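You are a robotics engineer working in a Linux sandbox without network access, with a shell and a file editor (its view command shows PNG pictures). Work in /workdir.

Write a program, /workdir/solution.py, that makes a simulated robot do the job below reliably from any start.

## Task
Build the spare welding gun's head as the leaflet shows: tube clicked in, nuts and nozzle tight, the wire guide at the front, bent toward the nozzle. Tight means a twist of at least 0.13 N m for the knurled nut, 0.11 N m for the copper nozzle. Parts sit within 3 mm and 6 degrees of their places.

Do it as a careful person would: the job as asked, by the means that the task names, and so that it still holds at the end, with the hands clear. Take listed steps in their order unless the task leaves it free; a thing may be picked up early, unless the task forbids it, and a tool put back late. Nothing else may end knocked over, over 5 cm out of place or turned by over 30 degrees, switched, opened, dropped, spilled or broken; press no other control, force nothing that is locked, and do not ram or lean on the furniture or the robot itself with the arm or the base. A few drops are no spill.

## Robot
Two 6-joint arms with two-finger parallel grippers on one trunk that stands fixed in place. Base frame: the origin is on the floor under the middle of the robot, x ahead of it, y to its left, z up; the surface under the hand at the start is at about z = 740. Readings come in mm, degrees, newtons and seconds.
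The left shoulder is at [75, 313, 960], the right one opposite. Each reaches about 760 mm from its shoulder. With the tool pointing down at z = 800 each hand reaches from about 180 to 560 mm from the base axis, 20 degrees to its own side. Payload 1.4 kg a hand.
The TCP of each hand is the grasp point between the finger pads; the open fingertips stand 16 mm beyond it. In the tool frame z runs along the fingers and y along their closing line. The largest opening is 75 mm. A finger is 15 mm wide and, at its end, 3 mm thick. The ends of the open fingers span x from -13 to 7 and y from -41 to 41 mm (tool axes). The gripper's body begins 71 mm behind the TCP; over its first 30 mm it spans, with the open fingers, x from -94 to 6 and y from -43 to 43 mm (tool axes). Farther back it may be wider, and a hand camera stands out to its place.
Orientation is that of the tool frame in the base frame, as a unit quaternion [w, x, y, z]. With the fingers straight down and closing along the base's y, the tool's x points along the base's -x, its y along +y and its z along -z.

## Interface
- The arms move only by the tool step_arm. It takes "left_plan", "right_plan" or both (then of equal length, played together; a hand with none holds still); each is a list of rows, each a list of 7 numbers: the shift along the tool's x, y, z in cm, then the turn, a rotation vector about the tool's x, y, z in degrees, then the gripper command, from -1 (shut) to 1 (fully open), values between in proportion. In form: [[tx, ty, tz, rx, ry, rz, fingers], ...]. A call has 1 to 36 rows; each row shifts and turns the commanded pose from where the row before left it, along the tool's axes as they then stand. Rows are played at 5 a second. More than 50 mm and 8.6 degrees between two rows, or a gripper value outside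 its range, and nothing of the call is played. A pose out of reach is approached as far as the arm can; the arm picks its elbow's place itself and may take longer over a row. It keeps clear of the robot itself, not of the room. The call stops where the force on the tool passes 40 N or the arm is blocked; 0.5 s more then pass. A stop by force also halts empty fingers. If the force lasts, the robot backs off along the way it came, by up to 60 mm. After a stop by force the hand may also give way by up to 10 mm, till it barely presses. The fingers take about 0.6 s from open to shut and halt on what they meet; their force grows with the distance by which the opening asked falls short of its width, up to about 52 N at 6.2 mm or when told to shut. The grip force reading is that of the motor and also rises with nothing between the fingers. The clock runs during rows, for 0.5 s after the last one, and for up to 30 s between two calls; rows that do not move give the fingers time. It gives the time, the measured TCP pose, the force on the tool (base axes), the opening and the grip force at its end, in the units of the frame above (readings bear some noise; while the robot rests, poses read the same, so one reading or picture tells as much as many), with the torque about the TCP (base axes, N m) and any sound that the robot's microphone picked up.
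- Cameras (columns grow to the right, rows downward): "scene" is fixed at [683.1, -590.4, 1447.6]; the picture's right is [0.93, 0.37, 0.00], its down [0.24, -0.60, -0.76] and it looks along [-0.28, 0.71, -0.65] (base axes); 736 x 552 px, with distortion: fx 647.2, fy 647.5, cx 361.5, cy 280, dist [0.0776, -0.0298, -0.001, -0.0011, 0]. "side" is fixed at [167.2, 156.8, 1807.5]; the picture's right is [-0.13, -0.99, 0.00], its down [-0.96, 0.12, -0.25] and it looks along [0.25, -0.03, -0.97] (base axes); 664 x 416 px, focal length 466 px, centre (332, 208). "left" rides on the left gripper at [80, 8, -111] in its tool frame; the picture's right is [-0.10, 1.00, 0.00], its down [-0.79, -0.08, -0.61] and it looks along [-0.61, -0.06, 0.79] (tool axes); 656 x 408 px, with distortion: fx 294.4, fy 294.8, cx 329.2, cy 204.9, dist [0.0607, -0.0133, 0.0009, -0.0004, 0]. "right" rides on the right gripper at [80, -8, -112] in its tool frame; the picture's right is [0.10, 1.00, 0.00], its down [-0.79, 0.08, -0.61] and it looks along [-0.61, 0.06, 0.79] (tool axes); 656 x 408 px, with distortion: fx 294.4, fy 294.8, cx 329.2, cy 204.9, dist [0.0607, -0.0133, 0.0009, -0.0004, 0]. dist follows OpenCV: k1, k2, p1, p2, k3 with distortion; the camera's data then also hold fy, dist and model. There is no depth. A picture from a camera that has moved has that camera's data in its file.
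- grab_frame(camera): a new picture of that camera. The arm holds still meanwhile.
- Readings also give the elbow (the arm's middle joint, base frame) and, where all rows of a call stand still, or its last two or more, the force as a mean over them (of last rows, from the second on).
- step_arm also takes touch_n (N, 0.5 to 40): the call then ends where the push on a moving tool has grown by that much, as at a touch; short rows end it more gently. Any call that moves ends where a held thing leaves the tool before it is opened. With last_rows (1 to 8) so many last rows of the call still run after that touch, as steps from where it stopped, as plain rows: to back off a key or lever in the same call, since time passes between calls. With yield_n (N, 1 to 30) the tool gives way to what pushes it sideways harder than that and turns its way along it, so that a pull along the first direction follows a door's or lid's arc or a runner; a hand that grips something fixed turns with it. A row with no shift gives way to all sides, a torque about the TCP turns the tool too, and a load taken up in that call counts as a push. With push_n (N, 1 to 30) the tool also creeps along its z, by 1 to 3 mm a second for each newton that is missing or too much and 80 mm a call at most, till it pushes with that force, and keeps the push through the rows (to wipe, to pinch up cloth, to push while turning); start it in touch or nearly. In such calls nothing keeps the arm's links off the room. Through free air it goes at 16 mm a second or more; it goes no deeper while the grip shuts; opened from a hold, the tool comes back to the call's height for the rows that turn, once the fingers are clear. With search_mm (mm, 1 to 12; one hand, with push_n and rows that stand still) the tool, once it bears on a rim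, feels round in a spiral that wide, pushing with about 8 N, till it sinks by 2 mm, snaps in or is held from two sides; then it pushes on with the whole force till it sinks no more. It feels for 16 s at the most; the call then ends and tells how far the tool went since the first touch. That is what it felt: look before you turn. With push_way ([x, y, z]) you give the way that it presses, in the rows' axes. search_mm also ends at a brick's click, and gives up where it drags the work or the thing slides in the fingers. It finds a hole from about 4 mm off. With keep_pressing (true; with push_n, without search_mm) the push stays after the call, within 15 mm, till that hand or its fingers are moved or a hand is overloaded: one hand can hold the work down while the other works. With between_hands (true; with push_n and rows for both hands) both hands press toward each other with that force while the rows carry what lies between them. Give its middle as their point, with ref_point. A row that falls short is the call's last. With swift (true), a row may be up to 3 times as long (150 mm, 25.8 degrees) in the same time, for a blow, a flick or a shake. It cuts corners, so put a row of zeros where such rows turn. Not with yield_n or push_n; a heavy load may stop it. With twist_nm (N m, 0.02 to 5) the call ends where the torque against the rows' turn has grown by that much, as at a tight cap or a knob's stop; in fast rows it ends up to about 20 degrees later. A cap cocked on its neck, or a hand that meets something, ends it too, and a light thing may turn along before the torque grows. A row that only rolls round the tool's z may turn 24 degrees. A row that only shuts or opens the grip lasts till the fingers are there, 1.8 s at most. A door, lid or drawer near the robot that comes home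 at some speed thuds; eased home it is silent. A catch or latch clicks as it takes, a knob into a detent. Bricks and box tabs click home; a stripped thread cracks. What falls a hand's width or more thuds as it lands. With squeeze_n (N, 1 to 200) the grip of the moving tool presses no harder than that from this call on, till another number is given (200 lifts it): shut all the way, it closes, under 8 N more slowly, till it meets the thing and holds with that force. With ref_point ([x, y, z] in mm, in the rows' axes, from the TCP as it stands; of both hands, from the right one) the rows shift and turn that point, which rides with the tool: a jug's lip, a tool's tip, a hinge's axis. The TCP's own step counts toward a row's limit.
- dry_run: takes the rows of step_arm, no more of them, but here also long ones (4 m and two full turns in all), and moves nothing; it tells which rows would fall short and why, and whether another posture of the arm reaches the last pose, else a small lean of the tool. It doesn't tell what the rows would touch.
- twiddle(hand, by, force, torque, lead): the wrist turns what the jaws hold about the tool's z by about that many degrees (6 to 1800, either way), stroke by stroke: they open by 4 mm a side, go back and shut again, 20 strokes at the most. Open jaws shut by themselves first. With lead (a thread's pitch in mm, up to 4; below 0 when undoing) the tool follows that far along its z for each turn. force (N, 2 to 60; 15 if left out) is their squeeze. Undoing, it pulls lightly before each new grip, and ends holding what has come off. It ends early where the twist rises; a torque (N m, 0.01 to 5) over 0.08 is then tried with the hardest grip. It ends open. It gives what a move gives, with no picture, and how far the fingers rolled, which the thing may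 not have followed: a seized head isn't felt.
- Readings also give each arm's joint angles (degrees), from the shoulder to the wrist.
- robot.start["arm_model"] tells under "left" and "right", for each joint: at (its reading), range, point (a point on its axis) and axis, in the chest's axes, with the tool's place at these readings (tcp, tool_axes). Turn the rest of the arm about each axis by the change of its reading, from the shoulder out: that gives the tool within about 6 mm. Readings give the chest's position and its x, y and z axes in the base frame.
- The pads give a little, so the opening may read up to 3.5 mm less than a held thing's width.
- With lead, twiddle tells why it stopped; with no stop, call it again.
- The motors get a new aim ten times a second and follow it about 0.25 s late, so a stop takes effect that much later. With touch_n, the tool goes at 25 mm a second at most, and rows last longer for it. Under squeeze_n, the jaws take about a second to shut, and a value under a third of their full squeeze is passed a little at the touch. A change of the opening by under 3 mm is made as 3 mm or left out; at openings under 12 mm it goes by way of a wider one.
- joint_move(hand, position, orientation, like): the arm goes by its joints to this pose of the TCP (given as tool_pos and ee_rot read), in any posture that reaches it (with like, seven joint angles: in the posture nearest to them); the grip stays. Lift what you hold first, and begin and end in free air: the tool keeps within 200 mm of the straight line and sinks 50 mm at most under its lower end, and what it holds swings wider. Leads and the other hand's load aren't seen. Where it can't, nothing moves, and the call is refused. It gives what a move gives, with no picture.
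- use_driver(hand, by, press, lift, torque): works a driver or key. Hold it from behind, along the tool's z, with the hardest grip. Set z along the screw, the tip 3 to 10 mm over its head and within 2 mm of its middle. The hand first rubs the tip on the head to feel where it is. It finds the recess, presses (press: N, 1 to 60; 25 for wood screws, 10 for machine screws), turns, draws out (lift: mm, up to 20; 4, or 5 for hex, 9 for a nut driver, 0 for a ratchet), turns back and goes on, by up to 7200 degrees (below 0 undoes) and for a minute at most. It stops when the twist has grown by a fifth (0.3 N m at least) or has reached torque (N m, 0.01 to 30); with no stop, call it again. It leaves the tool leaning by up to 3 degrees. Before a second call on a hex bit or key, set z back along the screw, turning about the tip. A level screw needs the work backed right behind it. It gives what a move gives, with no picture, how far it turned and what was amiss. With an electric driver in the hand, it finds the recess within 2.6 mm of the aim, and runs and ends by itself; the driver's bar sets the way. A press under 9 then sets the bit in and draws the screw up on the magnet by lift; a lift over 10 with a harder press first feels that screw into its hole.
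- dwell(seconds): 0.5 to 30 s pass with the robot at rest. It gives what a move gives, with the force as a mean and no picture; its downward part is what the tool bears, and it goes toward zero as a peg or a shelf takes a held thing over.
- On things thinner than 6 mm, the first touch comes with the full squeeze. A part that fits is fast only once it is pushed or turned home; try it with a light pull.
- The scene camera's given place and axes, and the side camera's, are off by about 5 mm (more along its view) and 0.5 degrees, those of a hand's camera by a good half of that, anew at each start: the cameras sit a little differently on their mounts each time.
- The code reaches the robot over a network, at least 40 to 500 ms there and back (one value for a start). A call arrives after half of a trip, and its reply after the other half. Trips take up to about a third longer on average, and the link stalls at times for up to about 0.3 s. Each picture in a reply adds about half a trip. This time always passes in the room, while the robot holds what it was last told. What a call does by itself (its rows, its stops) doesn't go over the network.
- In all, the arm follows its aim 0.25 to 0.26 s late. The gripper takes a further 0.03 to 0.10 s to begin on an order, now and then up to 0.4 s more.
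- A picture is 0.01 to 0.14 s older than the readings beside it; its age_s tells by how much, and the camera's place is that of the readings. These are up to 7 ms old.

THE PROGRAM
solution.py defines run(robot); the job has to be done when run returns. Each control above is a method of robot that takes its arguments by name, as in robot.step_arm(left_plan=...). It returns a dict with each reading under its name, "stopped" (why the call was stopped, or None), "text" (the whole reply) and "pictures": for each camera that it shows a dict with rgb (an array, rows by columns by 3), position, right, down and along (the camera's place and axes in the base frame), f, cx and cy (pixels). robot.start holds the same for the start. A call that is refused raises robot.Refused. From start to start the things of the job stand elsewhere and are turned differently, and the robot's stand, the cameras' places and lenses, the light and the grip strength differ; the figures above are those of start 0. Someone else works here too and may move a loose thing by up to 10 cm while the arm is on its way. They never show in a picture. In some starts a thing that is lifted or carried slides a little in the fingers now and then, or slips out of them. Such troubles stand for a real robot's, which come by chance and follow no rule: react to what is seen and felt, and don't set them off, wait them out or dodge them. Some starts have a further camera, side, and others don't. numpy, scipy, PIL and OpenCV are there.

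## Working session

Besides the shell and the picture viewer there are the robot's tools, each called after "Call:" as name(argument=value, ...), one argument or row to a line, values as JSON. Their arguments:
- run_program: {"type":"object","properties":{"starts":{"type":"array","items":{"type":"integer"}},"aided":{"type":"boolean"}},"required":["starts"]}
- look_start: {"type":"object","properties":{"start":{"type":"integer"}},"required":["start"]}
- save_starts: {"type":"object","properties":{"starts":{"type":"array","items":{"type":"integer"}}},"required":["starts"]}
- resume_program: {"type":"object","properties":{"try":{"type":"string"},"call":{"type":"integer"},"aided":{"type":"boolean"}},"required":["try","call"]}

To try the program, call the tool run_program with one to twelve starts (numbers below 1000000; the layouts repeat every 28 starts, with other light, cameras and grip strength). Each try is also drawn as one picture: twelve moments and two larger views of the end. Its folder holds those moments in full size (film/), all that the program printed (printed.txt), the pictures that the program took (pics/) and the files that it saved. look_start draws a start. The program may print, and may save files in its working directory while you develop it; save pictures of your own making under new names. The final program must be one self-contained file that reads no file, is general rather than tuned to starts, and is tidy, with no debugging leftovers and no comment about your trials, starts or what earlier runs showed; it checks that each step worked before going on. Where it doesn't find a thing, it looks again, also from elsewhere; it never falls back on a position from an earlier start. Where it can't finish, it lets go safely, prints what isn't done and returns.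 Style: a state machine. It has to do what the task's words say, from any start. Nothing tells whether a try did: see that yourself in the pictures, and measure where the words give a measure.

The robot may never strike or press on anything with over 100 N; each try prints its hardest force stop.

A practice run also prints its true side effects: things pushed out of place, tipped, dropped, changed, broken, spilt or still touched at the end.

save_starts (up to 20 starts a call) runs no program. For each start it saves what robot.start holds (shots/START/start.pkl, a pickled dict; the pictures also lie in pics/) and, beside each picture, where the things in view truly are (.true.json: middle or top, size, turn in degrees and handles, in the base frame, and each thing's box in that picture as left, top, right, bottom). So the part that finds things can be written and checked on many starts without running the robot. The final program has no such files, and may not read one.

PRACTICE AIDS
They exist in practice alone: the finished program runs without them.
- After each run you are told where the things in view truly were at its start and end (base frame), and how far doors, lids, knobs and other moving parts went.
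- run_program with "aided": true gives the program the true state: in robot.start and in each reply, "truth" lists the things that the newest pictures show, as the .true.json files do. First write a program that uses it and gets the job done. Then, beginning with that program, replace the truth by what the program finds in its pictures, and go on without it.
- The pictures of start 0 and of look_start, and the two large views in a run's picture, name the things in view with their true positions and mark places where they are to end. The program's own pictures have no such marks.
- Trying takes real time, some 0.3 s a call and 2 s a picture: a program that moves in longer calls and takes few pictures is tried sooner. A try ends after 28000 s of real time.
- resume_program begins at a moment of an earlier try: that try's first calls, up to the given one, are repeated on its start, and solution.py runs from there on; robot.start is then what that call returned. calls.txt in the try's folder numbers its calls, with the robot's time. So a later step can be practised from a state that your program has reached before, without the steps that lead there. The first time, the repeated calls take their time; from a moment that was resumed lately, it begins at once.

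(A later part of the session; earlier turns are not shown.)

View /workdir/runs/051_start106/film.png

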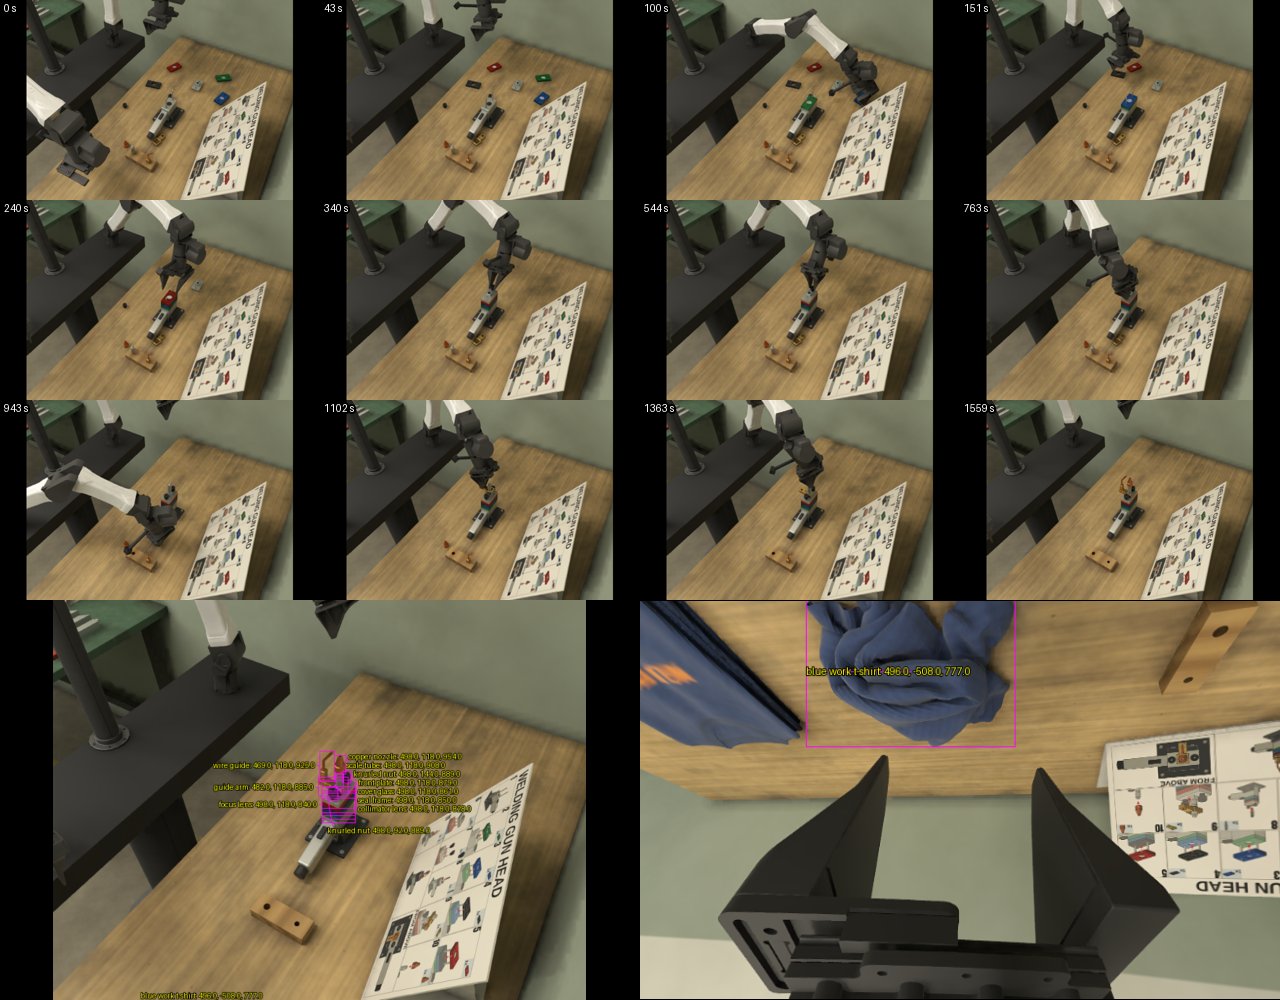

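```bash
cd /workdir; cp -r src tmp/src_051; cat dev/mk.sh; wc -l src/*; cat src/a_geometry.py src/b_shapes.py
```

```text
#!/bin/bash
# mk.sh [tail.py]: solution.py = src/*.py + devtail + tail
cd /workdir; cat src/*.py ${1:+dev/devtail.py dev/$1} > solution.py; python -c "import ast;ast.parse(open('solution.py').read())" && wc -l solution.py
   163 src/a_geometry.py
   334 src/b_shapes.py
   165 src/c_vision.py
   317 src/d_world.py
   291 src/e_motion.py
   267 src/f_parts.py
   218 src/g_looking.py
   257 src/h_hands.py
   247 src/i_job.py
  2259 total
"""Builds the welding gun's head as its leaflet shows.

Everything is planned in the gun's frame: origin on the table under the head, x toward the grip,
y toward the back, z up (mm, degrees). The hand cameras are matched to edge models of the gun and
of the parts; each match also refines a model of the arms' errors. A state machine (class Job)
takes the parts one by one through finding, picking, fitting, fastening and checking.
"""
import contextlib
import itertools
import math

import cv2
import numpy as np
from scipy.spatial import ConvexHull, cKDTree
from scipy.spatial.transform import Rotation

# ---------------------------------------------------------------------------------------------
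# Poses and arm kinematics
# ---------------------------------------------------------------------------------------------

RAD = math.pi / 180
EX, EY, EZ = np.eye(3)
HANDS = ("left", "right")
SIDE = {"left": 1, "right": -1}
JOINT_RANGE = np.array([[-148, 173], [-88, 118], [14, 175], [-88, 88], [20, 160], [-118, 118]], float)
SHOULDER = np.array([60.0, 300.0, 960.0])
UPPER_ARM, FOREARM, WRIST_LINK = 264.0, np.array([-60.0, 0.0, 245.0]), 74.0
WRIST_TO_TCP = np.array([44.0, 0.0, 166.3])
FULL_GAP = 75.0


def shift(x=0.0, y=0.0, z=0.0):
    """Translation; arrays give an array of poses."""
    T = np.zeros(np.broadcast(x, y, z).shape + (4, 4)) + np.eye(4)
    T[..., 0, 3], T[..., 1, 3], T[..., 2, 3] = x, y, z
    return T


def turn(axis, degrees):
    """Rotation about axis 0, 1 or 2; an array of angles gives an array of poses."""
    a = np.asarray(degrees, float) * RAD
    i, j = (axis + 1) % 3, (axis + 2) % 3
    T = np.zeros(a.shape + (4, 4))
    T[..., 3, 3] = T[..., axis, axis] = 1
    T[..., i, i] = T[..., j, j] = np.cos(a)
    T[..., j, i] = np.sin(a)
    T[..., i, j] = -T[..., j, i]
    return T


def inverse(T):
    out = np.zeros(T.shape)
    Rt = np.swapaxes(T[..., :3, :3], -1, -2)
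    out[..., :3, :3] = Rt
    out[..., :3, 3] = -(Rt @ T[..., :3, 3:])[..., 0]
    out[..., 3, 3] = 1
    return out


def apply(T, points):
    points = np.asarray(points)
    if points.ndim == 1:
        return T[..., :3, :3] @ points + T[..., :3, 3]
    return points @ np.swapaxes(T[..., :3, :3], -1, -2) + T[..., None, :3, 3]


def twist(v):
    """Pose from a shift (mm) and a rotation vector (degrees)."""
    T = shift(*v[:3])
    T[:3, :3] = Rotation.from_rotvec(np.asarray(v[3:]) * RAD).as_matrix()
    return T


def untwist(T):
    return np.r_[T[:3, 3], Rotation.from_matrix(T[:3, :3]).as_rotvec() / RAD]


def adjoint(T):
    """Carries a small twist from the frame T into its parent's."""
    A = np.zeros((6, 6))
    A[:3, :3] = A[3:, 3:] = T[:3, :3]
    A[:3, 3:] = np.cross(T[:3, 3], T[:3, :3].T).T * RAD
    return A


def blend(A, B, share):
    return A @ twist(untwist(inverse(A) @ B) * share)


def norm(v):
    return np.linalg.norm(v, axis=-1)


def within(points, corners, margin):
    """Which points lie in the box around the corners."""
    return ((points > corners.min(0) - margin) & (points < corners.max(0) + margin)).all(-1)


def lean(T):
    """Angle between a pose's z axis and the vertical."""
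    return np.arccos(np.clip(T[..., 2, 2], -1, 1)) / RAD


def azimuth_of(v):
    return math.degrees(math.atan2(v[1], v[0]))


def heading(T):
    return math.degrees(math.atan2(T[1, 0] - T[0, 1], T[0, 0] + T[1, 1]))


def tool_axes(azimuth, tilt):
    """Fingers pointing down and, by tilt, toward azimuth; the camera trails behind them."""
    return turn(2, azimuth) @ turn(1, 180 - np.asarray(tilt, float))


def arm_foot(hand):
    return shift(*(SHOULDER * [1, SIDE[hand], 1]))


def camera_mount(hand):
    right, along = np.array([-0.097 * SIDE[hand], 0.9953, 0]), np.array([-0.6085, -0.0593 * SIDE[hand], 0.7913])
    T = shift(80, 7.8 * SIDE[hand], -111.4)
    T[:3, :3] = Rotation.from_matrix(np.c_[right, np.cross(along, right), along]).as_matrix()
    return T


def links(hand, q, flaws=(np.eye(4),) * 7):
    """Poses after each of the six joints, and of the TCP, in the arm's own frame."""
    s = SIDE[hand]
    steps = (turn(2, -s * q[..., 0]), shift(x=20) @ turn(1, q[..., 1]), shift(z=UPPER_ARM) @ turn(1, q[..., 2]),
             shift(*FOREARM) @ turn(1, q[..., 3]), shift(z=WRIST_LINK) @ turn(0, s * (90 - q[..., 4])),
             turn(2, -s * q[..., 5]), shift(*WRIST_TO_TCP))
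    poses = [np.eye(4)]
    for step, flaw in zip(steps, flaws):
        poses.append(poses[-1] @ step @ flaw)
    return poses[1:]


def joints_for(hand, T):
    """Joint angles for TCP poses in the arm's own frame; out of reach the elbow comes out straight."""
    s = SIDE[hand]
    W = apply(T, -WRIST_TO_TCP)
    swing = np.arctan2(W[..., 1], W[..., 0]) / RAD
    R = turn(2, -swing) @ T
    yaw = np.arccos(np.clip(-s * R[..., 1, 2], -1, 1)) / RAD
    pitch = np.arctan2(R[..., 0, 2], R[..., 2, 2]) / RAD % 360
    U = inverse(turn(1, pitch) @ turn(0, -s * (yaw - 90))) @ R
    roll = -s * np.arctan2(U[..., 1, 0], U[..., 0, 0]) / RAD
    out = np.hypot(W[..., 0], W[..., 1]) - 20 - WRIST_LINK * np.sin(pitch * RAD)
    up = W[..., 2] - WRIST_LINK * np.cos(pitch * RAD)
    a, b = UPPER_ARM, norm(FOREARM)
    bend = np.arccos(np.clip((out ** 2 + up ** 2 - a * a - b * b) / (2 * a * b), -1, 1))
    shoulder = (np.arctan2(out, up) - np.arctan2(b * np.sin(bend), a + b * np.cos(bend))) / RAD
    elbow = (bend - math.atan2(FOREARM[0], FOREARM[2])) / RAD
    return np.stack([-s * swing, shoulder, elbow, pitch - shoulder - elbow, yaw, roll], -1)


def joint_room(q):
    """Degrees left to the nearest joint limit; the elbow's count for less, as it straightens quickly."""
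    room = np.minimum(q - JOINT_RANGE[:, 0], JOINT_RANGE[:, 1] - q)
    return (room * [1, 1, 0.5, 1, 1, 1] - [0, 0, 8, 0, 0, 0]).min(-1)


# ---------------------------------------------------------------------------------------------
# Shapes: convex solids (for hiding, colour and clearance) and the edges that pictures show
# ---------------------------------------------------------------------------------------------

class Solid:
    def __init__(self, corners, colour):
        hull = ConvexHull(corners)
        self.corners, self.colour = np.asarray(corners, float), colour
        self.faces = self.corners[hull.simplices]
        self.normals = hull.equations[:, :3]
        self.planes = hull.equations[np.unique(hull.equations.round(3), axis=0, return_index=True)[1]]
        self.centre = (self.corners.min(0) + self.corners.max(0)) / 2
        self.radius = norm(self.corners - self.centre).max()

    def distance(self, points):
        return (points @ self.planes[:, :3].T + self.planes[:, 3]).max(-1)

    def cuts(self, points, eye, grow, start):
        """Whether the solid lies on the way from each point to the eye, from start (mm) on."""
        way = eye - points
        way /= norm(way)[:, None]
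        hit = norm(np.cross(self.centre - points, way)) < self.radius + max(grow, 0)
        near = np.flatnonzero(hit)
        height = points[near] @ self.planes[:, :3].T + self.planes[:, 3] - grow
        rate = way[near] @ self.planes[:, :3].T + 1e-9
        at = -height / rate
        enter = np.maximum(np.where(rate < 0, at, -np.inf).max(1), start)
        leave = np.minimum(np.where(rate > 0, at, np.inf).min(1), norm(eye - points[near]))
        hit[near] = enter < leave
        return hit


class Shape:
    """An edge sample holds: point, tangent, the normals of its two faces, rounding, kind.
    Kind 0 is a fixed edge; kinds -1 and 1 are the two outlines of a cone, which follow the eye."""

    def __init__(self):
        self.solids = []
        self.samples = np.zeros((0, 14))
        self._skin = None

    def _add(self, points, tangent, n1, n2, rounding=0.0, kind=0):
        rows = np.zeros((len(points), 14))
        rows[:, :3], rows[:, 3:6], rows[:, 6:9], rows[:, 9:12] = points, tangent, n1, n2
        rows[:, 12], rows[:, 13] = rounding, kind
        self.samples = np.vstack([self.samples, rows])

    def line(self, a, b, n1, n2=None, rounding=0.0):
        a, b = np.array(a, float), np.array(b, float)
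        length = norm(b - a)
        end = min(1.5 / length, 0.3)
        share = np.linspace(end, 1 - end, max(2, round(1.8 * math.sqrt(length))))
        self._add(a + share[:, None] * (b - a), (b - a) / length, n1, n1 if n2 is None else n2, rounding)

    def outline(self, corners, normal):
        for i, corner in enumerate(corners):
            self.line(corner, corners[i - 1], normal)

    def square(self, centre, half):
        self.outline([np.array(centre) + [a * half, b * half, 0] for a, b in ((1, 1), (-1, 1), (-1, -1), (1, -1))], EZ)

    def circle(self, centre, radius, up=1, slope=None, at=np.eye(4)):
        a = np.linspace(0, 2 * math.pi, round(8 + 2 * radius), endpoint=False)
        out = np.c_[np.cos(a), np.sin(a), 0 * a]
        R = at[:3, :3]
        side = up * EZ if slope is None else (out + slope * EZ) / math.hypot(1, slope)
        self._add(apply(at, centre + radius * out), np.cross(EZ, out) @ R.T, up * R[:, 2], side @ R.T)

    def block(self, low, high, colour, at=np.eye(4)):
        corners = [[x, y, z] for x in (low[0], high[0]) for y in (low[1], high[1]) for z in (low[2], high[2])]
        self.solids.append(Solid(apply(at, corners), colour))

    def box_edges(self, low, high, rounding=0.0, skip=(), at=np.eye(4)):
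        ends = {-1: np.array(low, float) + rounding, 1: np.array(high, float) - rounding}
        for k in range(3):
            i, j = (k + 1) % 3, (k + 2) % 3
            for a, b in ((1, 1), (-1, 1), (-1, -1), (1, -1)):
                if (i, a) in skip or (j, b) in skip:
                    continue
                start = ends[-1].copy()
                start[i], start[j] = ends[a][i], ends[b][j]
                stop = start.copy()
                stop[k] = ends[1][k]
                self.line(apply(at, start), apply(at, stop), a * at[:3, i], b * at[:3, j], rounding)

    def box(self, low, high, colour, rounding=0.0, skip=(), at=np.eye(4)):
        self.block(np.array(low) + 0.3 * rounding, np.array(high) - 0.3 * rounding, colour, at)
        self.box_edges(low, high, rounding, skip, at)

    def rod(self, z0, z1, r0, r1, colour, at=np.eye(4)):
        a = np.linspace(0, 2 * math.pi, 16, endpoint=False)
        rings = [np.c_[r * np.cos(a), r * np.sin(a), z + 0 * a] for z, r in ((z0, r0), (z1, r1))]
        self.solids.append(Solid(apply(at, np.vstack(rings)), colour))

    def cone(self, z0, z1, r0, r1, colour, rims=(True, True), at=np.eye(4)):
        self.rod(z0, z1, r0, r1, colour, at)
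        slope = (r0 - r1) / (z1 - z0)
        for shown, z, r, up in zip(rims, (z0, z1), (r0, r1), (-1, 1)):
            if shown:
                self.circle(z * EZ, r, up, slope, at)
        share = np.linspace(0, 1, round(2 + 2.5 * math.sqrt(z1 - z0)))[1:-1]
        for kind in (-1, 1):
            self._add(apply(at, np.outer(z0 + share * (z1 - z0), EZ)), at[:3, 2], slope * EX, 0,
                      r0 + share * (r1 - r0), kind)

    def edges(self, eye):
        """Points and tangents of the edges that face the eye."""
        P, T, n1, n2 = (self.samples[:, i:i + 3] for i in (0, 3, 6, 9))
        r, kind = self.samples[:, 12], self.samples[:, 13]
        sight = eye - P
        along = (sight * T).sum(1)
        across = sight - along[:, None] * T
        far = norm(across) + 1e-9
        across /= far[:, None]
        aside = np.cross(T, across)
        sight /= norm(sight)[:, None]
        f1, f2 = (n1 * sight).sum(1), (n2 * sight).sum(1)
        outer = (f1 > 0) != (f2 > 0)
        seen = (np.maximum(f1, f2) > 0.1) & (outer | ((r < 1.01) & (np.minimum(f1, f2) > 0.08)))
        out = np.where(outer[:, None], aside * np.sign((aside * (n1 + n2)).sum(1))[:, None], (n1 + n2) * 0.707)
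        cone = kind != 0
        cos = np.clip((r - n1[:, 0] * along) / far, -1, 1)
        seen[cone] = np.abs(cos[cone]) < 0.9
        out[cone] = (across * cos[:, None] + aside * (kind * np.sqrt(1 - cos ** 2))[:, None])[cone]
        tangent = T - np.where(cone, n1[:, 0], 0)[:, None] * out
        return (P + r[:, None] * out)[seen], tangent[seen]

    def hides(self, points, eye, grow=-0.2, start=0.4):
        hidden = np.zeros(len(points), bool)
        for solid in self.solids:
            hidden |= solid.cuts(points, eye, grow, start)
        return hidden

    def distance(self, points):
        return np.min([solid.distance(points) for solid in self.solids], 0)

    def height(self, poses):
        return (poses[..., 2, :3] @ self.corners.T).min(-1) + poses[..., 2, 3]

    def clearance(self, poses, points, most):
        """For each pose of the shape, its distance from the nearest point, up to most."""
        corners, gaps = self.corners, np.full(len(poses), float(most))
        for first in range(0, len(poses), 40):
            some = poses[first:first + 40]
            near = points[within(points, apply(some, corners).reshape(-1, 3), most)]
            local = apply(inverse(some), near)
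            which, close = np.nonzero(within(local, corners, most))
            np.minimum.at(gaps, first + which, self.distance(local[which, close]))
        return gaps

    @property
    def corners(self):
        return np.vstack([solid.corners for solid in self.solids])

    @property
    def skin(self):
        """Points strewn evenly over the surface, with their normals and colours."""
        if self._skin is None:
            rng = np.random.default_rng(0)
            faces = np.vstack([s.faces for s in self.solids])
            normals = np.vstack([s.normals for s in self.solids])
            colours = np.array([s.colour for s in self.solids for _ in s.faces])
            area = norm(np.cross(faces[:, 1] - faces[:, 0], faces[:, 2] - faces[:, 0]))
            pick = rng.choice(len(faces), 500, p=area / area.sum())
            points = (faces[pick] * rng.dirichlet([1, 1, 1], len(pick))[:, :, None]).sum(1)
            bare = self.distance(points + 0.2 * normals[pick]) > 0
            self._skin = points[bare], normals[pick][bare], colours[pick][bare]
        return self._skin


SEAT, STUD_X, STUD_TOP = 82.0, 26.0, 148.0
SOCKET_Y, LEAFLET_WIDTH = -36.0, 420.0
BLOCK_TOP, TUBE_IN_BLOCK, WIRE_IN_BLOCK = 26.0, (0, -35, 8), (0, 35, 8)
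FOOT, FAR_END = (2, -1), (1, 1)


def gun_shape():
    s = Shape()
    s.box((-60, -50, 0), (60, 50, 7.7), "dark")
    for a in (-1, 1):
        for b in (-1, 1):
            s.circle(np.array([50 * a, 40 * b, 9.3]), 4.5)
        s.block((-34, 20 * a, 8), (34, 32 * a, 41.5), "dark")
        s.line((-32, 20 * a, 41.5), (32, 20 * a, 41.5), EZ)
        s.cone(SEAT, STUD_TOP - 2.5, 2.45, 2.45, "grey", (False, False), shift(x=a * STUD_X))
        s.rod(STUD_TOP - 2.5, STUD_TOP, 2.45, 1.3, "grey", shift(x=a * STUD_X))
    s.box((-36, -20, 8), (36, 20, SEAT), "grey", 3.3, [FOOT])
    s.circle((SEAT + 0.2) * EZ, 11.0)
    s.outline([(-21.3, -20.1, 53.9), (-6.7, -20.1, 53.9), (-14, -20.1, 69)], -EY)
    grip = shift(36, 0, 70.5) @ turn(1, 11.3)
    s.block((-3, -15.5, -38), (109, 15.5, 1), "grey", grip)
    s.box((16, -5.85, -3), (45.8, 5.85, 7.2), "dark", 1.5, [FOOT], grip)
    s.rod(109, 123, 13, 13, "dark", grip @ shift(z=-19.4) @ turn(1, 90))
    return s


def plate_shape(colour, height, boss=False):
    s = Shape()
    s.box((-36, -20, 0), (36, 20, height), colour, 0.5)
    for z, up in ((height, 1), (0, -1)):
        for a in (-1, 1):
            s.circle(np.array([a * STUD_X, 0, z]), 2.95, up)
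        if not boss:
            s.circle(z * EZ, 10.9, up)
    if boss:
        s.box((-9.5, -9.5, height - 0.5), (9.5, 9.5, 24), colour, 0.5, [FOOT])
        s.circle(24 * EZ, 6.25)
    return s


def nut_shape():
    s = Shape()
    s.cone(0, 9.5, 6, 6, "dark", (True, False))
    s.cone(9.5, 20.9, 9.9, 9.9, "dark")
    s.circle(20.9 * EZ, 2.7)
    s.circle(0 * EZ, 2.7, -1)
    return s


def tube_shape():
    s = Shape()
    s.cone(0, 18, 6, 6, "grey", (True, False))
    s.cone(18, 63, 7.5, 7.5, "grey")
    s.cone(63, 71, 4.45, 4.45, "grey", (False, True))
    return s


def guide_arm_shape():
    s = Shape()
    for quarter in range(4):
        s.block((10.2, -13.75, 0), (13.75, 13.75, 11.8), "brass", turn(2, 90 * quarter))
    s.box_edges((-13.75, -13.75, 0), (13.75, 13.75, 11.8), 0.5)
    s.box((-8.85, -45.1, 0), (8.85, -13.7, 11.8), "brass", 0.5, [FAR_END])
    s.square((0, 0, 11.8), 10.2)
    s.square((0, SOCKET_Y, 11.8), 4.5)
    return s


def nozzle_shape():
    s = Shape()
    s.cone(0, 14, 10.9, 10.9, "copper")
    s.cone(14, 36, 10, 4, "copper", (False, True))
    s.circle(0 * EZ, 5.3, -1)
    return s


def wire_guide_shape():
    s = Shape()
    s.box((-3.9, -3.9, 0.8), (3.9, 3.9, 18.2), "brass", 0.3, [(2, 1)])
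    s.box((-6.45, -6.45, 18), (6.45, 6.45, 43.8), "brass", 0.8)
    s.cone(43.8, 69, 2.8, 2.8, "copper", (False, False))
    s.cone(0, 40, 2.8, 2.8, "copper", (False, True), shift(z=69) @ turn(0, -32))
    return s


def block_shape():
    s = Shape()
    s.box((-21.9, -60, 0), (21.9, 60, BLOCK_TOP - 0.2), "wood")
    return s


def stand_shape():
    """The tube and the wire guide as far as they stand out of their block."""
    s = Shape()
    for part, offset in ((tube_shape(), TUBE_IN_BLOCK), (wire_guide_shape(), WIRE_IN_BLOCK)):
        s.solids += [Solid(solid.corners + offset, solid.colour) for solid in part.solids[1:]]
        samples = part.samples + np.pad(offset, (0, 11))
        s.samples = np.vstack([s.samples, samples[samples[:, 2] >= BLOCK_TOP]])
    return s


def leaflet_shape():
    """The sheet and its foot, with the origin at the middle of the sheet's lower edge."""
    s = Shape()
    s.block((-LEAFLET_WIDTH / 2, 0, 0), (LEAFLET_WIDTH / 2, 3, 297), "white", turn(0, -27))
    s.block((-LEAFLET_WIDTH / 2, 0, 0), (LEAFLET_WIDTH / 2, 220, 3), "white")
    return s


def platform_shape():
    """The shelf on which the arms stand, in the robot's base frame."""
    s = Shape()
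    s.block((-100, -432, 826), (165, 432, 868), "dark")
    return s


FINGER_FRONT, FINGER_TIP = 6.5, 16.0
FINGER_CUTS = ((FINGER_TIP, -6, 2.8), (0, -25, 5), (-14, -39, 9.5), (-35, -70, 16), (-47, -95, 21), (-71, -95, 21))


def finger_shape(side):
    """One finger in the tool's frame, its pad in the plane y = 0."""
    s = Shape()
    cuts = [[(x, y, z) for x in (back, FINGER_FRONT) for y in (0, side * thick)] for z, back, thick in FINGER_CUTS]
    s.solids = [Solid(a + b, "dark") for a, b in zip(cuts, cuts[1:])]
    return s


def open_jaws_shape():
    """The outline of the open fingers as their own camera sees it."""
    s = Shape()
    for side in (-1, 1):
        for path in ([(6.5, 2.15, 14.5), (6.5, 6.95, -13), (6.5, 18.35, -40)], [(-8.4, 0, 14), (-42.9, 2.6, -17)]):
            path = [(x, side * (FULL_GAP / 2 + y), z) for x, y, z in path]
            for a, b in zip(path, path[1:]):
                s.line(a, b, EX)
    return s


def palm_shape():
    s = Shape()
    s.block((-94, -43, -92), (6, 43, -60), "dark")
    s.block((-96, -30, -200), (-14, 30, -92), "dark")
    return s


def camera_shape():
    s = Shape()
    s.block((-14, -12, -129), (85, 12, -115), "dark")
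    s.block((-12, -21, -24), (12, 21, 1), "dark", shift(80, 0, -111.4) @ turn(1, -37.5))
    return s


def wrist_shape():
    s = Shape()
    s.block((-102, -32, 40), (32, 32, 108), "dark")
    return s


def forearm_shape():
    s = Shape()
    s.block((-95, -40, 60), (-25, 40, 280), "white")
    return s
```

```bash
cd /workdir; cat src/c_vision.py src/d_world.py
```

```text
# ---------------------------------------------------------------------------------------------
# Pictures: colours, edges, and the fit of a shape to them
# ---------------------------------------------------------------------------------------------

GAMMA = 2.2


def ramp(x, zero, one):
    return np.clip((x - zero) / (one - zero), 0, 1)


def colour_maps(rgb):
    """How much each pixel looks like each material, judged against the table's wood."""
    logs = np.log(cv2.GaussianBlur(rgb.astype(np.float32), (0, 0), 0.9) + 6)
    tones = np.dstack([logs[..., 0] - logs[..., 1], logs[..., 2] - logs[..., 1], logs.mean(2)])
    wood = (np.abs(tones[..., 0] - 0.2) < 0.17) & (np.abs(tones[..., 1] + 0.42) < 0.16) & (tones[..., 2] > 3.9)
    tones -= np.median(tones[wood], 0) if wood.sum() > 2000 else (0.2, -0.41, 4.8)
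    red, blue, light = np.moveaxis(tones, 2, 0)
    plain = ramp(red, -0.55, -0.42) * ramp(red, 0.15, 0.0) * ramp(blue, 0.72, 0.58)
    return {
        "green": ramp(red, -0.4, -0.65) * ramp(blue, 0.45, 0.25),
        "blue": ramp(red, -0.35, -0.55) * ramp(blue, 0.4, 0.6),
        "red": ramp(red, 0.5, 0.7) * ramp(blue, -0.45, -0.3),
        "copper": ramp(red, 0.1, 0.22) * ramp(red, 0.85, 0.7) * ramp(blue, 0.1, 0.0),
        "brass": ramp(blue, -0.08, -0.2) * ramp(red, 0.32, 0.22) * ramp(red, -0.25, -0.12),
        "grey": plain * ramp(blue, 0.08, 0.17) * ramp(light, -0.8, -0.55),
        "dark": plain * np.maximum(ramp(blue, -0.05, 0.08) * ramp(light, -0.25, -0.55),
                                   ramp(blue, -0.22, -0.12) * ramp(light, -0.95, -1.2)),
        "white": plain * ramp(red, -0.24, -0.18) * ramp(blue, 0.12, 0.2) * ramp(light, -0.1, 0.1),
        "wood": ramp(np.abs(red), 0.16, 0.1) * ramp(np.abs(blue), 0.17, 0.1) * ramp(light, -1.2, -0.9),
    }


class Picture:
    """Works in the camera's frame. Its screens are (shape, pose) pairs that may stand in the way."""

    def __init__(self, data):
        self.rgb = data["rgb"]
        self.size = np.array(self.rgb.shape[1::-1])
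        self.focal = np.array([data["f"], data.get("fy", data["f"])])
        self.centre = np.array([data["cx"], data["cy"]]) - 0.5
        self.dist = np.array(data.get("dist", np.zeros(5)), float)
        self.light = cv2.GaussianBlur((self.rgb.astype(np.float32) / 128) ** GAMMA * 128, (0, 0), 0.6)
        self.colours = colour_maps(self.rgb)
        self.screens = []

    def pixels(self, points):
        flat = np.clip(points[..., :2] / np.maximum(points[..., 2:], 1), -1.7, 1.7)
        x, y = flat[..., 0], flat[..., 1]
        k1, k2, p1, p2, k3 = self.dist
        r = x * x + y * y
        gain = 1 + r * (k1 + r * (k2 + r * k3))
        return np.stack([x * gain + 2 * p1 * x * y + p2 * (r + 2 * x * x),
                         y * gain + p1 * (r + 2 * y * y) + 2 * p2 * x * y], -1) * self.focal + self.centre

    def rays(self, pixels):
        rays = np.c_[(pixels - self.centre) / self.focal, np.ones(len(pixels))]
        for _ in range(5):
            rays[:, :2] += 0.9 * (pixels - self.pixels(rays)) / self.focal
        return rays

    def shows(self, shape, pose, points):
        """Which points of the shape are in the picture with nothing in front of them."""
        spots = apply(pose, points)
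        seen = (spots[:, 2] > 30) & (np.abs(self.pixels(spots) - self.size / 2) < self.size / 2 - 5).all(1)
        seen[seen] = ~shape.hides(points[seen], inverse(pose)[:3, 3])
        for screen, place in self.screens:
            back = inverse(place)
            seen[seen] = ~screen.hides(apply(back, spots[seen]), back[:3, 3], 1.0, 2.5)
        return seen

    def edge_offsets(self, pixels, normals, reach):
        """The strongest edges across each pixel: how far along the normal, and how clear (0 to 1)."""
        steps = np.arange(-reach - 1.5, reach + 1.51, 0.5)
        profile = 0
        for aside in (-1, 0, 1):
            line = (pixels + aside * normals[:, ::-1] * [-1, 1])[:, None] + steps[:, None] * normals[:, None]
            profile += cv2.remap(self.light, line.astype(np.float32), None, cv2.INTER_CUBIC,
                                 borderMode=cv2.BORDER_REPLICATE) / 3
        rise = profile[:, 2:] - profile[:, :-2]
        mean = rise.mean(2)
        slope = np.sqrt(mean ** 2 + 1.5 * ((rise - mean[..., None]) ** 2).sum(2))
        a, b, c = slope[:, :-2], slope[:, 1:-1], slope[:, 2:]
        contrast = b / GAMMA / (np.maximum(profile[:, 2:-2].mean(2), 4) / 128) ** (1 - 1 / GAMMA)
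        contrast *= (b >= a) & (b > c)
        offsets = steps[2:-2] + 0.25 * (a - c) / np.minimum(a - 2 * b + c, -1e-6)
        best = np.argsort(-contrast, 1)[:, :2 + int(reach / 3)]
        return np.take_along_axis(offsets, best, 1), ramp(np.take_along_axis(contrast, best, 1), 2, 9)

    def edge_model(self, shape, pose):
        """Pixels and normals of the visible edges, and how they move with a twist of the shape."""
        points, tangents = shape.edges(inverse(pose)[:3, 3])
        seen = self.shows(shape, pose, points)
        points, tangents = points[seen], tangents[seen]
        pixels = self.pixels(apply(pose, points))
        rates = np.stack([self.pixels(apply(pose, points + 0.1 * e)) - pixels for e in np.eye(3)], 1) * 10
        along = np.einsum("ni,nij->nj", tangents, rates)
        normals = along[:, ::-1] * [-1, 1] / (norm(along)[:, None] + 1e-9)
        pull = np.einsum("nij,nj->ni", rates, normals)
        long = norm(along) > 0.25 * norm(pull)
        return pixels[long], normals[long], np.c_[pull, np.cross(points, pull) * RAD][long]

    def colour_share(self, shape, pose):
        """The share of the visible surface that has the shape's colour."""
        points, normals, colours = shape.skin
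        sight = inverse(pose)[:3, 3] - points
        facing = (normals * sight).sum(1) / norm(sight)
        seen = (facing > 0.1) & self.shows(shape, pose, points + 0.3 * normals)
        x, y = self.pixels(apply(pose, points[seen])).round().astype(int).T
        likeness = np.array([self.colours[c][j, i] for c, i, j in zip(colours[seen], x, y)])
        return likeness @ facing[seen] / facing[seen].sum() if seen.any() else 0.0

    def silhouette(self, solids, pose, size, corner=(0, 0)):
        mask = np.zeros(size[::-1], np.uint8)
        for solid in solids:
            spots = apply(pose, solid.corners)
            if spots[:, 2].min() > 5:
                outline = cv2.convexHull(((self.pixels(spots) - corner) * 8).astype(np.int32))
                cv2.fillConvexPoly(mask, outline, 1, cv2.LINE_8, 3)
        return mask


class Match:
    """The fit of a shape's edges to a picture, from a guess of its pose and that guess's covariance."""

    NOISE, STARTS = 0.6, 240

    def __init__(self, picture, shape, guess, spread):
        self.pose, self.samples, self.quality, self.support = guess, 0, 0.0, 0.0
        self.firmness, self.pull = np.zeros((6, 6)), np.zeros(6)
        prior = np.linalg.inv(spread)
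        rng = np.random.default_rng(1)
        for narrowing in (1.0, 0.25, 0.0, 0.0):
            pixels, normals, rates = picture.edge_model(shape, self.pose)
            if len(pixels) < 8:
                return
            blur = narrowing * np.sqrt(np.einsum("ni,ij,nj->n", rates, spread, rates)).mean()
            offsets, clear = picture.edge_offsets(pixels, normals, round(min(2 + 3 * blur, 30)))
            starts = rng.multivariate_normal(np.zeros(6), spread, 1 + int(self.STARTS * min(blur / 3, 1)))
            starts[0] = 0
            home = untwist(inverse(self.pose) @ guess)
            step, weights, aims = self._descend(rates, offsets, clear, narrowing * starts, home, prior, blur)
            self.pose = self.pose @ twist(step)
        self.samples, self.quality, self.support = len(pixels), weights.mean(), weights.sum()
        weights = weights / self.NOISE ** 2
        self.firmness = rates.T @ (rates * weights[:, None])
        self.pull = rates.T @ (weights * (aims - rates @ step))

    def _descend(self, rates, offsets, clear, steps, home, prior, blur):
        squares = (rates[:, :, None] * rates[:, None]).reshape(-1, 36)
        for width in np.geomspace(min(0.7 + 0.5 * blur, 3.5), 0.6, 7):
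            near = clear * np.exp(-0.5 * ((offsets - (steps @ rates.T)[..., None]) / width) ** 2)
            found = near.sum(2)
            weights = found / (found + 0.12)
            aims = (near * offsets).sum(2) / (found + 1e-12)
            away = steps - home
            score = 0.5 * np.log1p(found / 0.25).sum(1) - 0.5 * ((away @ prior) * away).sum(1)
            keep = np.argsort(-score)[:1 + int(0.6 * len(steps))]
            weights, aims = weights[keep], aims[keep]
            trust = weights / max(width, self.NOISE) ** 2
            steps = np.linalg.solve((trust @ squares).reshape(-1, 6, 6) + prior,
                                    ((trust * aims) @ rates + prior @ home)[..., None])[..., 0]
        return steps[0], weights[0], aims[0]


# ---------------------------------------------------------------------------------------------
# The estimate of the room: one Kalman filter over the arms' errors and the things' poses
# ---------------------------------------------------------------------------------------------

TABLE_HEIGHT = 740.0
FINGERS, PALM, OPEN_JAWS = {side: finger_shape(side) for side in (-1, 1)}, palm_shape(), open_jaws_shape()


def variances(*sigmas):
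    return np.diag(np.square(np.array(sigmas, float)))


class Node:
    """An uncertain pose; span names its six numbers in the filter."""

    def __init__(self, pose, span):
        self.pose, self.span = pose, span


class Belief:
    def __init__(self):
        self.cov, self.nodes = np.zeros((0, 0)), []

    def add(self, pose, cov):
        self.cov = np.pad(self.cov, (0, 6))
        self.nodes.append(Node(pose, slice(len(self.cov) - 6, len(self.cov))))
        self.reset(self.nodes[-1], pose, cov)
        return self.nodes[-1]

    def reset(self, node, pose, cov):
        self.fade(node, 0.0, cov)
        node.pose = pose

    def fade(self, node, keep, cov):
        self.cov[node.span] *= keep
        self.cov[:, node.span] *= keep
        self.cov[node.span, node.span] += (1 - keep ** 2) * cov

    def loosen(self, node, cov):
        self.cov[node.span, node.span] += cov

    def rates(self, chain):
        """The twist of a chain's end, in the gun's frame, for each number of the filter."""
        rates = np.zeros((6, len(self.cov)))
        for node, pose in chain:
            rates[:, node.span] = adjoint(pose)
        return rates

    def fuse(self, relation, pose, firmness, pull):
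        """Takes in a measured pose; relation() gives its expected value and that value's rates."""
        moved = np.zeros(len(self.cov))
        for _ in range(3):
            expected, rates = relation()
            gap = untwist(inverse(pose) @ expected) - rates @ moved
            gain = self.cov @ rates.T @ np.linalg.inv(np.eye(6) + firmness @ rates @ self.cov @ rates.T)
            step = gain @ (pull - firmness @ gap) - moved
            for node in self.nodes:
                node.pose = node.pose @ twist(step[node.span])
            moved += step
        self.cov -= gain @ firmness @ rates @ self.cov
        self.cov = (self.cov + self.cov.T) / 2


class ArmModel:
    """Where the tool and its camera truly are for given joint readings."""

    SWAY, PLAY = variances(0.7, 0.9, 0.7, 0.13, 0.13, 0.13), variances(3, 3, 3, 1.2, 1.2, 1.2)

    def __init__(self, hand, belief, base):
        self.hand, self.belief, self.base = hand, belief, base
        self.foot = belief.add(arm_foot(hand), variances(4, 4, 4, 0.6, 0.6, 0.6))
        self.flaws = []
        for axis, sigma in zip((2, 1, 1, 1, 0, 2), (1.2, 1.2, 1.5, 3.0, 1.5, 1.5)):
            self.flaws.append(belief.add(np.eye(4), variances(0.7, 0.4, 1.2, *np.where(np.arange(3) == axis, sigma, 0.15))))
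        self.flaws.append(belief.add(np.eye(4), self.SWAY))
        self.mount = belief.add(camera_mount(hand), variances(2.5, 2.5, 4, 0.35, 0.35, 0.35))
        self.q, self.gap = None, FULL_GAP

    def follow(self, q, gap):
        """The part of the error that the joints don't explain, such as their play, changes as the arm moves."""
        if self.q is not None:
            keep = math.exp(-norm(q - self.q) / 30)
            sway = self.flaws[-1]
            sway.pose = blend(np.eye(4), sway.pose, keep)
            self.belief.fade(sway, min(keep, 0.8) if norm(q - self.q) > 0.3 else keep, self.SWAY)
        self.q, self.gap = q, gap

    def doubt(self):
        """Allows for a joint that has gone through its play."""
        self.belief.loosen(self.flaws[-1], self.PLAY)

    def poses(self, q):
        foot = self.base.pose @ self.foot.pose
        return [foot @ pose for pose in links(self.hand, q, [flaw.pose for flaw in self.flaws])]

    def chain(self):
        return [(self.base, self.base.pose), (self.foot, self.base.pose @ self.foot.pose),
                *zip(self.flaws, self.poses(self.q))]

    def camera_chain(self):
        chain = self.chain()
        return chain + [(self.mount, chain[-1][1] @ self.mount.pose)]

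    @property
    def tool(self):
        return self.poses(self.q)[-1]

    @property
    def camera(self):
        return self.tool @ self.mount.pose

    @property
    def home(self):
        """Where the arm's foot stands."""
        return (self.base.pose @ self.foot.pose)[:3, 3]

    def joints(self, tool, rounds=3):
        aim = inverse(self.base.pose @ self.foot.pose) @ tool
        for _ in range(rounds):
            aim = aim @ inverse(self.poses(joints_for(self.hand, aim))[-1]) @ tool
        return joints_for(self.hand, aim)

    def gripper(self, tool, gap):
        return [(PALM, tool)] + [(FINGERS[side], tool @ shift(y=side * gap / 2)) for side in FINGERS]


class Thing:
    """Rests are the ways it can lie on the table, each with the turn after which it looks the same."""

    def __init__(self, name, shape, rests):
        self.name, self.shape, self.rests = name, shape, rests
        self.vivid = shape.solids[0].colour in ("green", "blue", "red")
        self.shiny = any(solid.colour in ("grey", "brass") for solid in shape.solids)
        self.node = None
        self.known = self.fitted = False
        self.holder = None

    def chain(self):
        if self.holder is None:
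            return [(self.node, self.node.pose)]
        chain = self.holder.chain()
        return chain + [(self.node, chain[-1][1] @ self.node.pose)]

    @property
    def pose(self):
        return self.chain()[-1][1]


def on_table(pose, slide, spin, lift=0.2, tip=0.2):
    """Covariance, in a thing's own frame, of sliding and spinning on a level surface."""
    A = np.kron(np.eye(2), pose[:3, :3].T)
    return A @ variances(slide, slide, lift, tip, tip, spin) @ A.T


def in_hand(part, slide, swing, across=0.0, cant=0.0):
    """Covariance, in a held part's own frame, of sliding and swinging between the pads."""
    A = adjoint(inverse(part.node.pose))
    return A @ variances(slide, across, slide, cant, swing, cant) @ A.T


class View(Picture):
    """A picture of a hand's camera, tied to the estimate of the room."""

    def __init__(self, data, arm, room):
        super().__init__(data)
        self.arm, self.room, self.belief = arm, room, room.belief

    def _screen_for(self, thing):
        bodies = self.room.screens(thing) + [body for arm in self.room.arms for body in arm.gripper(arm.tool, arm.gap)]
        back = inverse(self.arm.camera)
        self.screens = [(shape, back @ pose) for shape, pose in bodies]

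    def _relation(self, chain):
        camera = self.arm.camera_chain()
        rates = self.belief.rates(chain) - self.belief.rates(camera)
        return inverse(camera[-1][1]) @ chain[-1][1], adjoint(inverse(chain[-1][1])) @ rates

    def _fuse(self, chain, match):
        """The edge samples share their errors, so they count for less than their number."""
        eye = inverse(match.pose)[:3, 3]
        floor = variances(0.12, 0.12, 0.12, 0.1, 0.1, 0.1)
        floor[:3, :3] += np.outer(eye, eye) * 0.003 ** 2
        soften = np.linalg.inv((1 + match.samples / 20) * np.eye(6) + match.firmness @ floor)
        self.belief.fuse(lambda: self._relation(chain()), match.pose, soften @ match.firmness, soften @ match.pull)

    def spread(self, chain):
        pose, rates = self._relation(chain)
        return pose, 2.0 * rates @ self.belief.cov @ rates.T + variances(0.3, 0.3, 0.3, 0.2, 0.2, 0.2)

    def measure_jaws(self):
        self.screens = []
        match = Match(self, OPEN_JAWS, *self.spread(self.arm.chain()))
        if match.quality > 0.6:
            self._fuse(self.arm.chain, match)
        return match.quality > 0.6

    def showing(self, thing):
        """How many of the thing's edge samples the picture should show."""
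        self._screen_for(thing)
        return len(self.edge_model(thing.shape, inverse(self.arm.camera) @ thing.pose)[0])

    def measure(self, thing, guess=None, least=0.55, jolt=None):
        """Refines the estimate with the thing's edges; false if it isn't where it is expected.
        Jolt is the covariance of a sudden shift, which is believed only if it fits clearly better."""
        self._screen_for(thing)
        pose, spread = guess or self.spread(thing.chain())
        calm = match = Match(self, thing.shape, pose, spread)
        if jolt is not None:
            jolted = Match(self, thing.shape, pose, spread + jolt)
            if jolted.quality > calm.quality + 0.08 and jolted.support > 0.8 * calm.support:
                match = jolted
        if not self.accepts(thing, match, least):
            return False
        if match is not calm:
            self.belief.loosen(thing.node, jolt)
        self._fuse(thing.chain, match)
        return True

    def accepts(self, thing, match, least):
        """Clear edges make up for a lack of colour, above all on shiny metal."""
        colour = min(0.45, 2.5 * (0.82 - match.quality)) if thing.shiny else min(0.4, 3 * (0.88 - match.quality))
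        return match.samples >= 15 and match.quality >= least and self.colour_share(thing.shape, match.pose) >= colour

    def likeliest(self, thing, poses):
        """The pose near which the thing fits best; the first one is favoured."""
        self._screen_for(thing)
        back, spread = inverse(self.arm.camera), self.spread(thing.chain())[1]
        matches = [Match(self, thing.shape, back @ pose, spread) for pose in poses]
        merits = [match.quality * self.accepts(thing, match, 0.5) for match in matches]
        return poses[np.argmax(merits + 0.06 * (np.arange(len(poses)) == 0))]

    def on_level(self, pixels, height):
        camera = self.arm.camera
        rays = self.rays(np.atleast_2d(pixels)) @ camera[:3, :3].T
        return camera[:3, 3] + rays * (height - camera[2, 3]) / np.minimum(rays[:, 2:], -1e-3)

    def _free(self, ignored=("wood",)):
        """The pixels that show no known thing, but for those of the ignored colours."""
        hidden = np.zeros(self.size[::-1], np.uint8)
        for shape, pose in self.screens:
            hidden |= self.silhouette([s for s in shape.solids if s.colour not in ignored], pose, self.size)
        return 1 - cv2.dilate(hidden, np.ones((5, 5))).astype(np.float32)

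    def _candidates(self, shape, rests):
        """Poses on the table whose outline covers a patch of the shape's colours, the best first."""
        free = self._free()
        distinct = free if shape.solids[0].colour in ("grey", "dark") else self._free(("wood", "grey", "dark"))
        coloured = distinct * np.max([self.colours[solid.colour] for solid in shape.solids], 0)
        maps = coloured, np.maximum(free, coloured), free * (1 - np.maximum(self.colours["wood"], self.colours["brass"]))
        blobs = np.uint8(distinct * self.colours[shape.solids[0].colour] > 0.5)
        _, _, stats, centres = cv2.connectedComponentsWithStats(cv2.morphologyEx(blobs, cv2.MORPH_CLOSE, np.ones((3, 3))))
        found = []
        for area, centre in zip(stats[1:, cv2.CC_STAT_AREA], centres[1:]):
            for rest in rests if area > 25 else ():
                covers = sorted(self._covers(shape, *rest, area, centre, maps), key=lambda c: -c[0])
                end_for_end = [c for c in covers[3:] if abs(heading(c[1] @ inverse(covers[0][1]))) > 150]
                found += covers[:3] + end_for_end[:1]
        return sorted((c for c in found if c[0] > 0.35), key=lambda c: -c[0])

    def _covers(self, shape, rest, period, area, centre, maps):
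        camera = self.arm.camera
        points, _, colours = shape.skin
        middle = apply(rest, points[colours == shape.solids[0].colour].mean(0))
        spot = self.on_level(centre, middle[2])[0]
        if norm(spot - camera[:3, 3]) > 750:
            return
        for yaw in np.arange(0, period, 12):
            pose = shift(*spot) @ turn(2, yaw) @ shift(*-middle) @ rest
            corners = self.pixels(apply(inverse(camera) @ pose, shape.corners))
            corner = np.floor(corners.min(0) - 6)
            size = np.ceil(corners.max(0) + 7 - corner).astype(int)
            mask = self.silhouette(shape.solids, inverse(camera) @ pose, size, corner)
            if size.max() > 600 or not 0.12 < area / (mask.sum() + 1) < 2.5:
                continue
            reach = 3 + size.max() // 5
            ring = cv2.dilate(mask, np.ones((11, 11))) - cv2.dilate(mask, np.ones((3, 3)))
            covered, shown, foreign = (
                cv2.matchTemplate(cv2.warpAffine(image, np.c_[np.eye(2), reach - corner], (size + 2 * reach).tolist()),
                                  np.float32(kernel / kernel.sum()), cv2.TM_CCORR)
                for image, kernel in zip(maps, (mask, mask, ring)))
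            _, best, _, place = cv2.minMaxLoc(covered / (0.7 * shown + 0.3) * (1 - 0.9 * foreign))
            best *= min(1, 1.5 * mask.sum() / area)
            yield best, shift(*self.on_level(centre + place - reach, middle[2])[0] - spot) @ pose

    def find(self, thing, rests, least=0.3):
        """Searches the table for a thing; gives its pose and the guess from which to measure it."""
        self._screen_for(thing)
        best, back = (0, None), inverse(self.arm.camera)
        for cover, pose in self._candidates(thing.shape, rests)[:3 + 4 * len(rests)]:
            eye = inverse(back @ pose)[:3, 3]
            spread = on_table(pose, 0.008 * norm(eye), 7, 1.5, 2.5)
            spread[:3, :3] += np.outer(eye, eye) * 0.02 ** 2
            match = Match(self, thing.shape, back @ pose, spread)
            merit = match.quality * cover * self.colour_share(thing.shape, match.pose) * (1 + thing.vivid)
            rank = merit * match.quality * match.samples ** 0.25
            if match.samples >= 30 and match.quality > 0.62 and merit > least and rank > best[0]:
                best = rank, (pose, (match.pose, spread / 9))
        return best[1]

    def find_sheet(self, sheet, width):
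        """The pose of a sheet that stands on the table, from the line where white meets wood."""
        self._screen_for(sheet)
        rim = (self._free() * self.colours["white"] > 0.5) & (cv2.dilate(self.colours["wood"], np.ones((5, 5))) > 0.8)
        spots = self.on_level(np.argwhere(rim)[:, ::-1], 0)[:, :2]
        spots = spots[norm(spots - self.arm.camera[:2, 3]) < 750]
        best = (60, None)
        for yaw in np.arange(-50, 51.0) if len(spots) else ():
            along, away = (spots @ turn(2, yaw)[:2, :2]).T
            counts, marks = np.histogram(away, np.arange(-1500, 1500, 3))
            line = marks[np.convolve(counts, np.ones(3), "same").argmax()] + 1.5
            on_line = np.sort(along[np.abs(away - line) < 5])
            if len(on_line) > best[0]:
                ends = on_line[[4, -5]]
                best = len(on_line), turn(2, yaw) @ shift(ends.mean(), line) if abs(np.ptp(ends) - width) < 35 else None
        return best[1]
```

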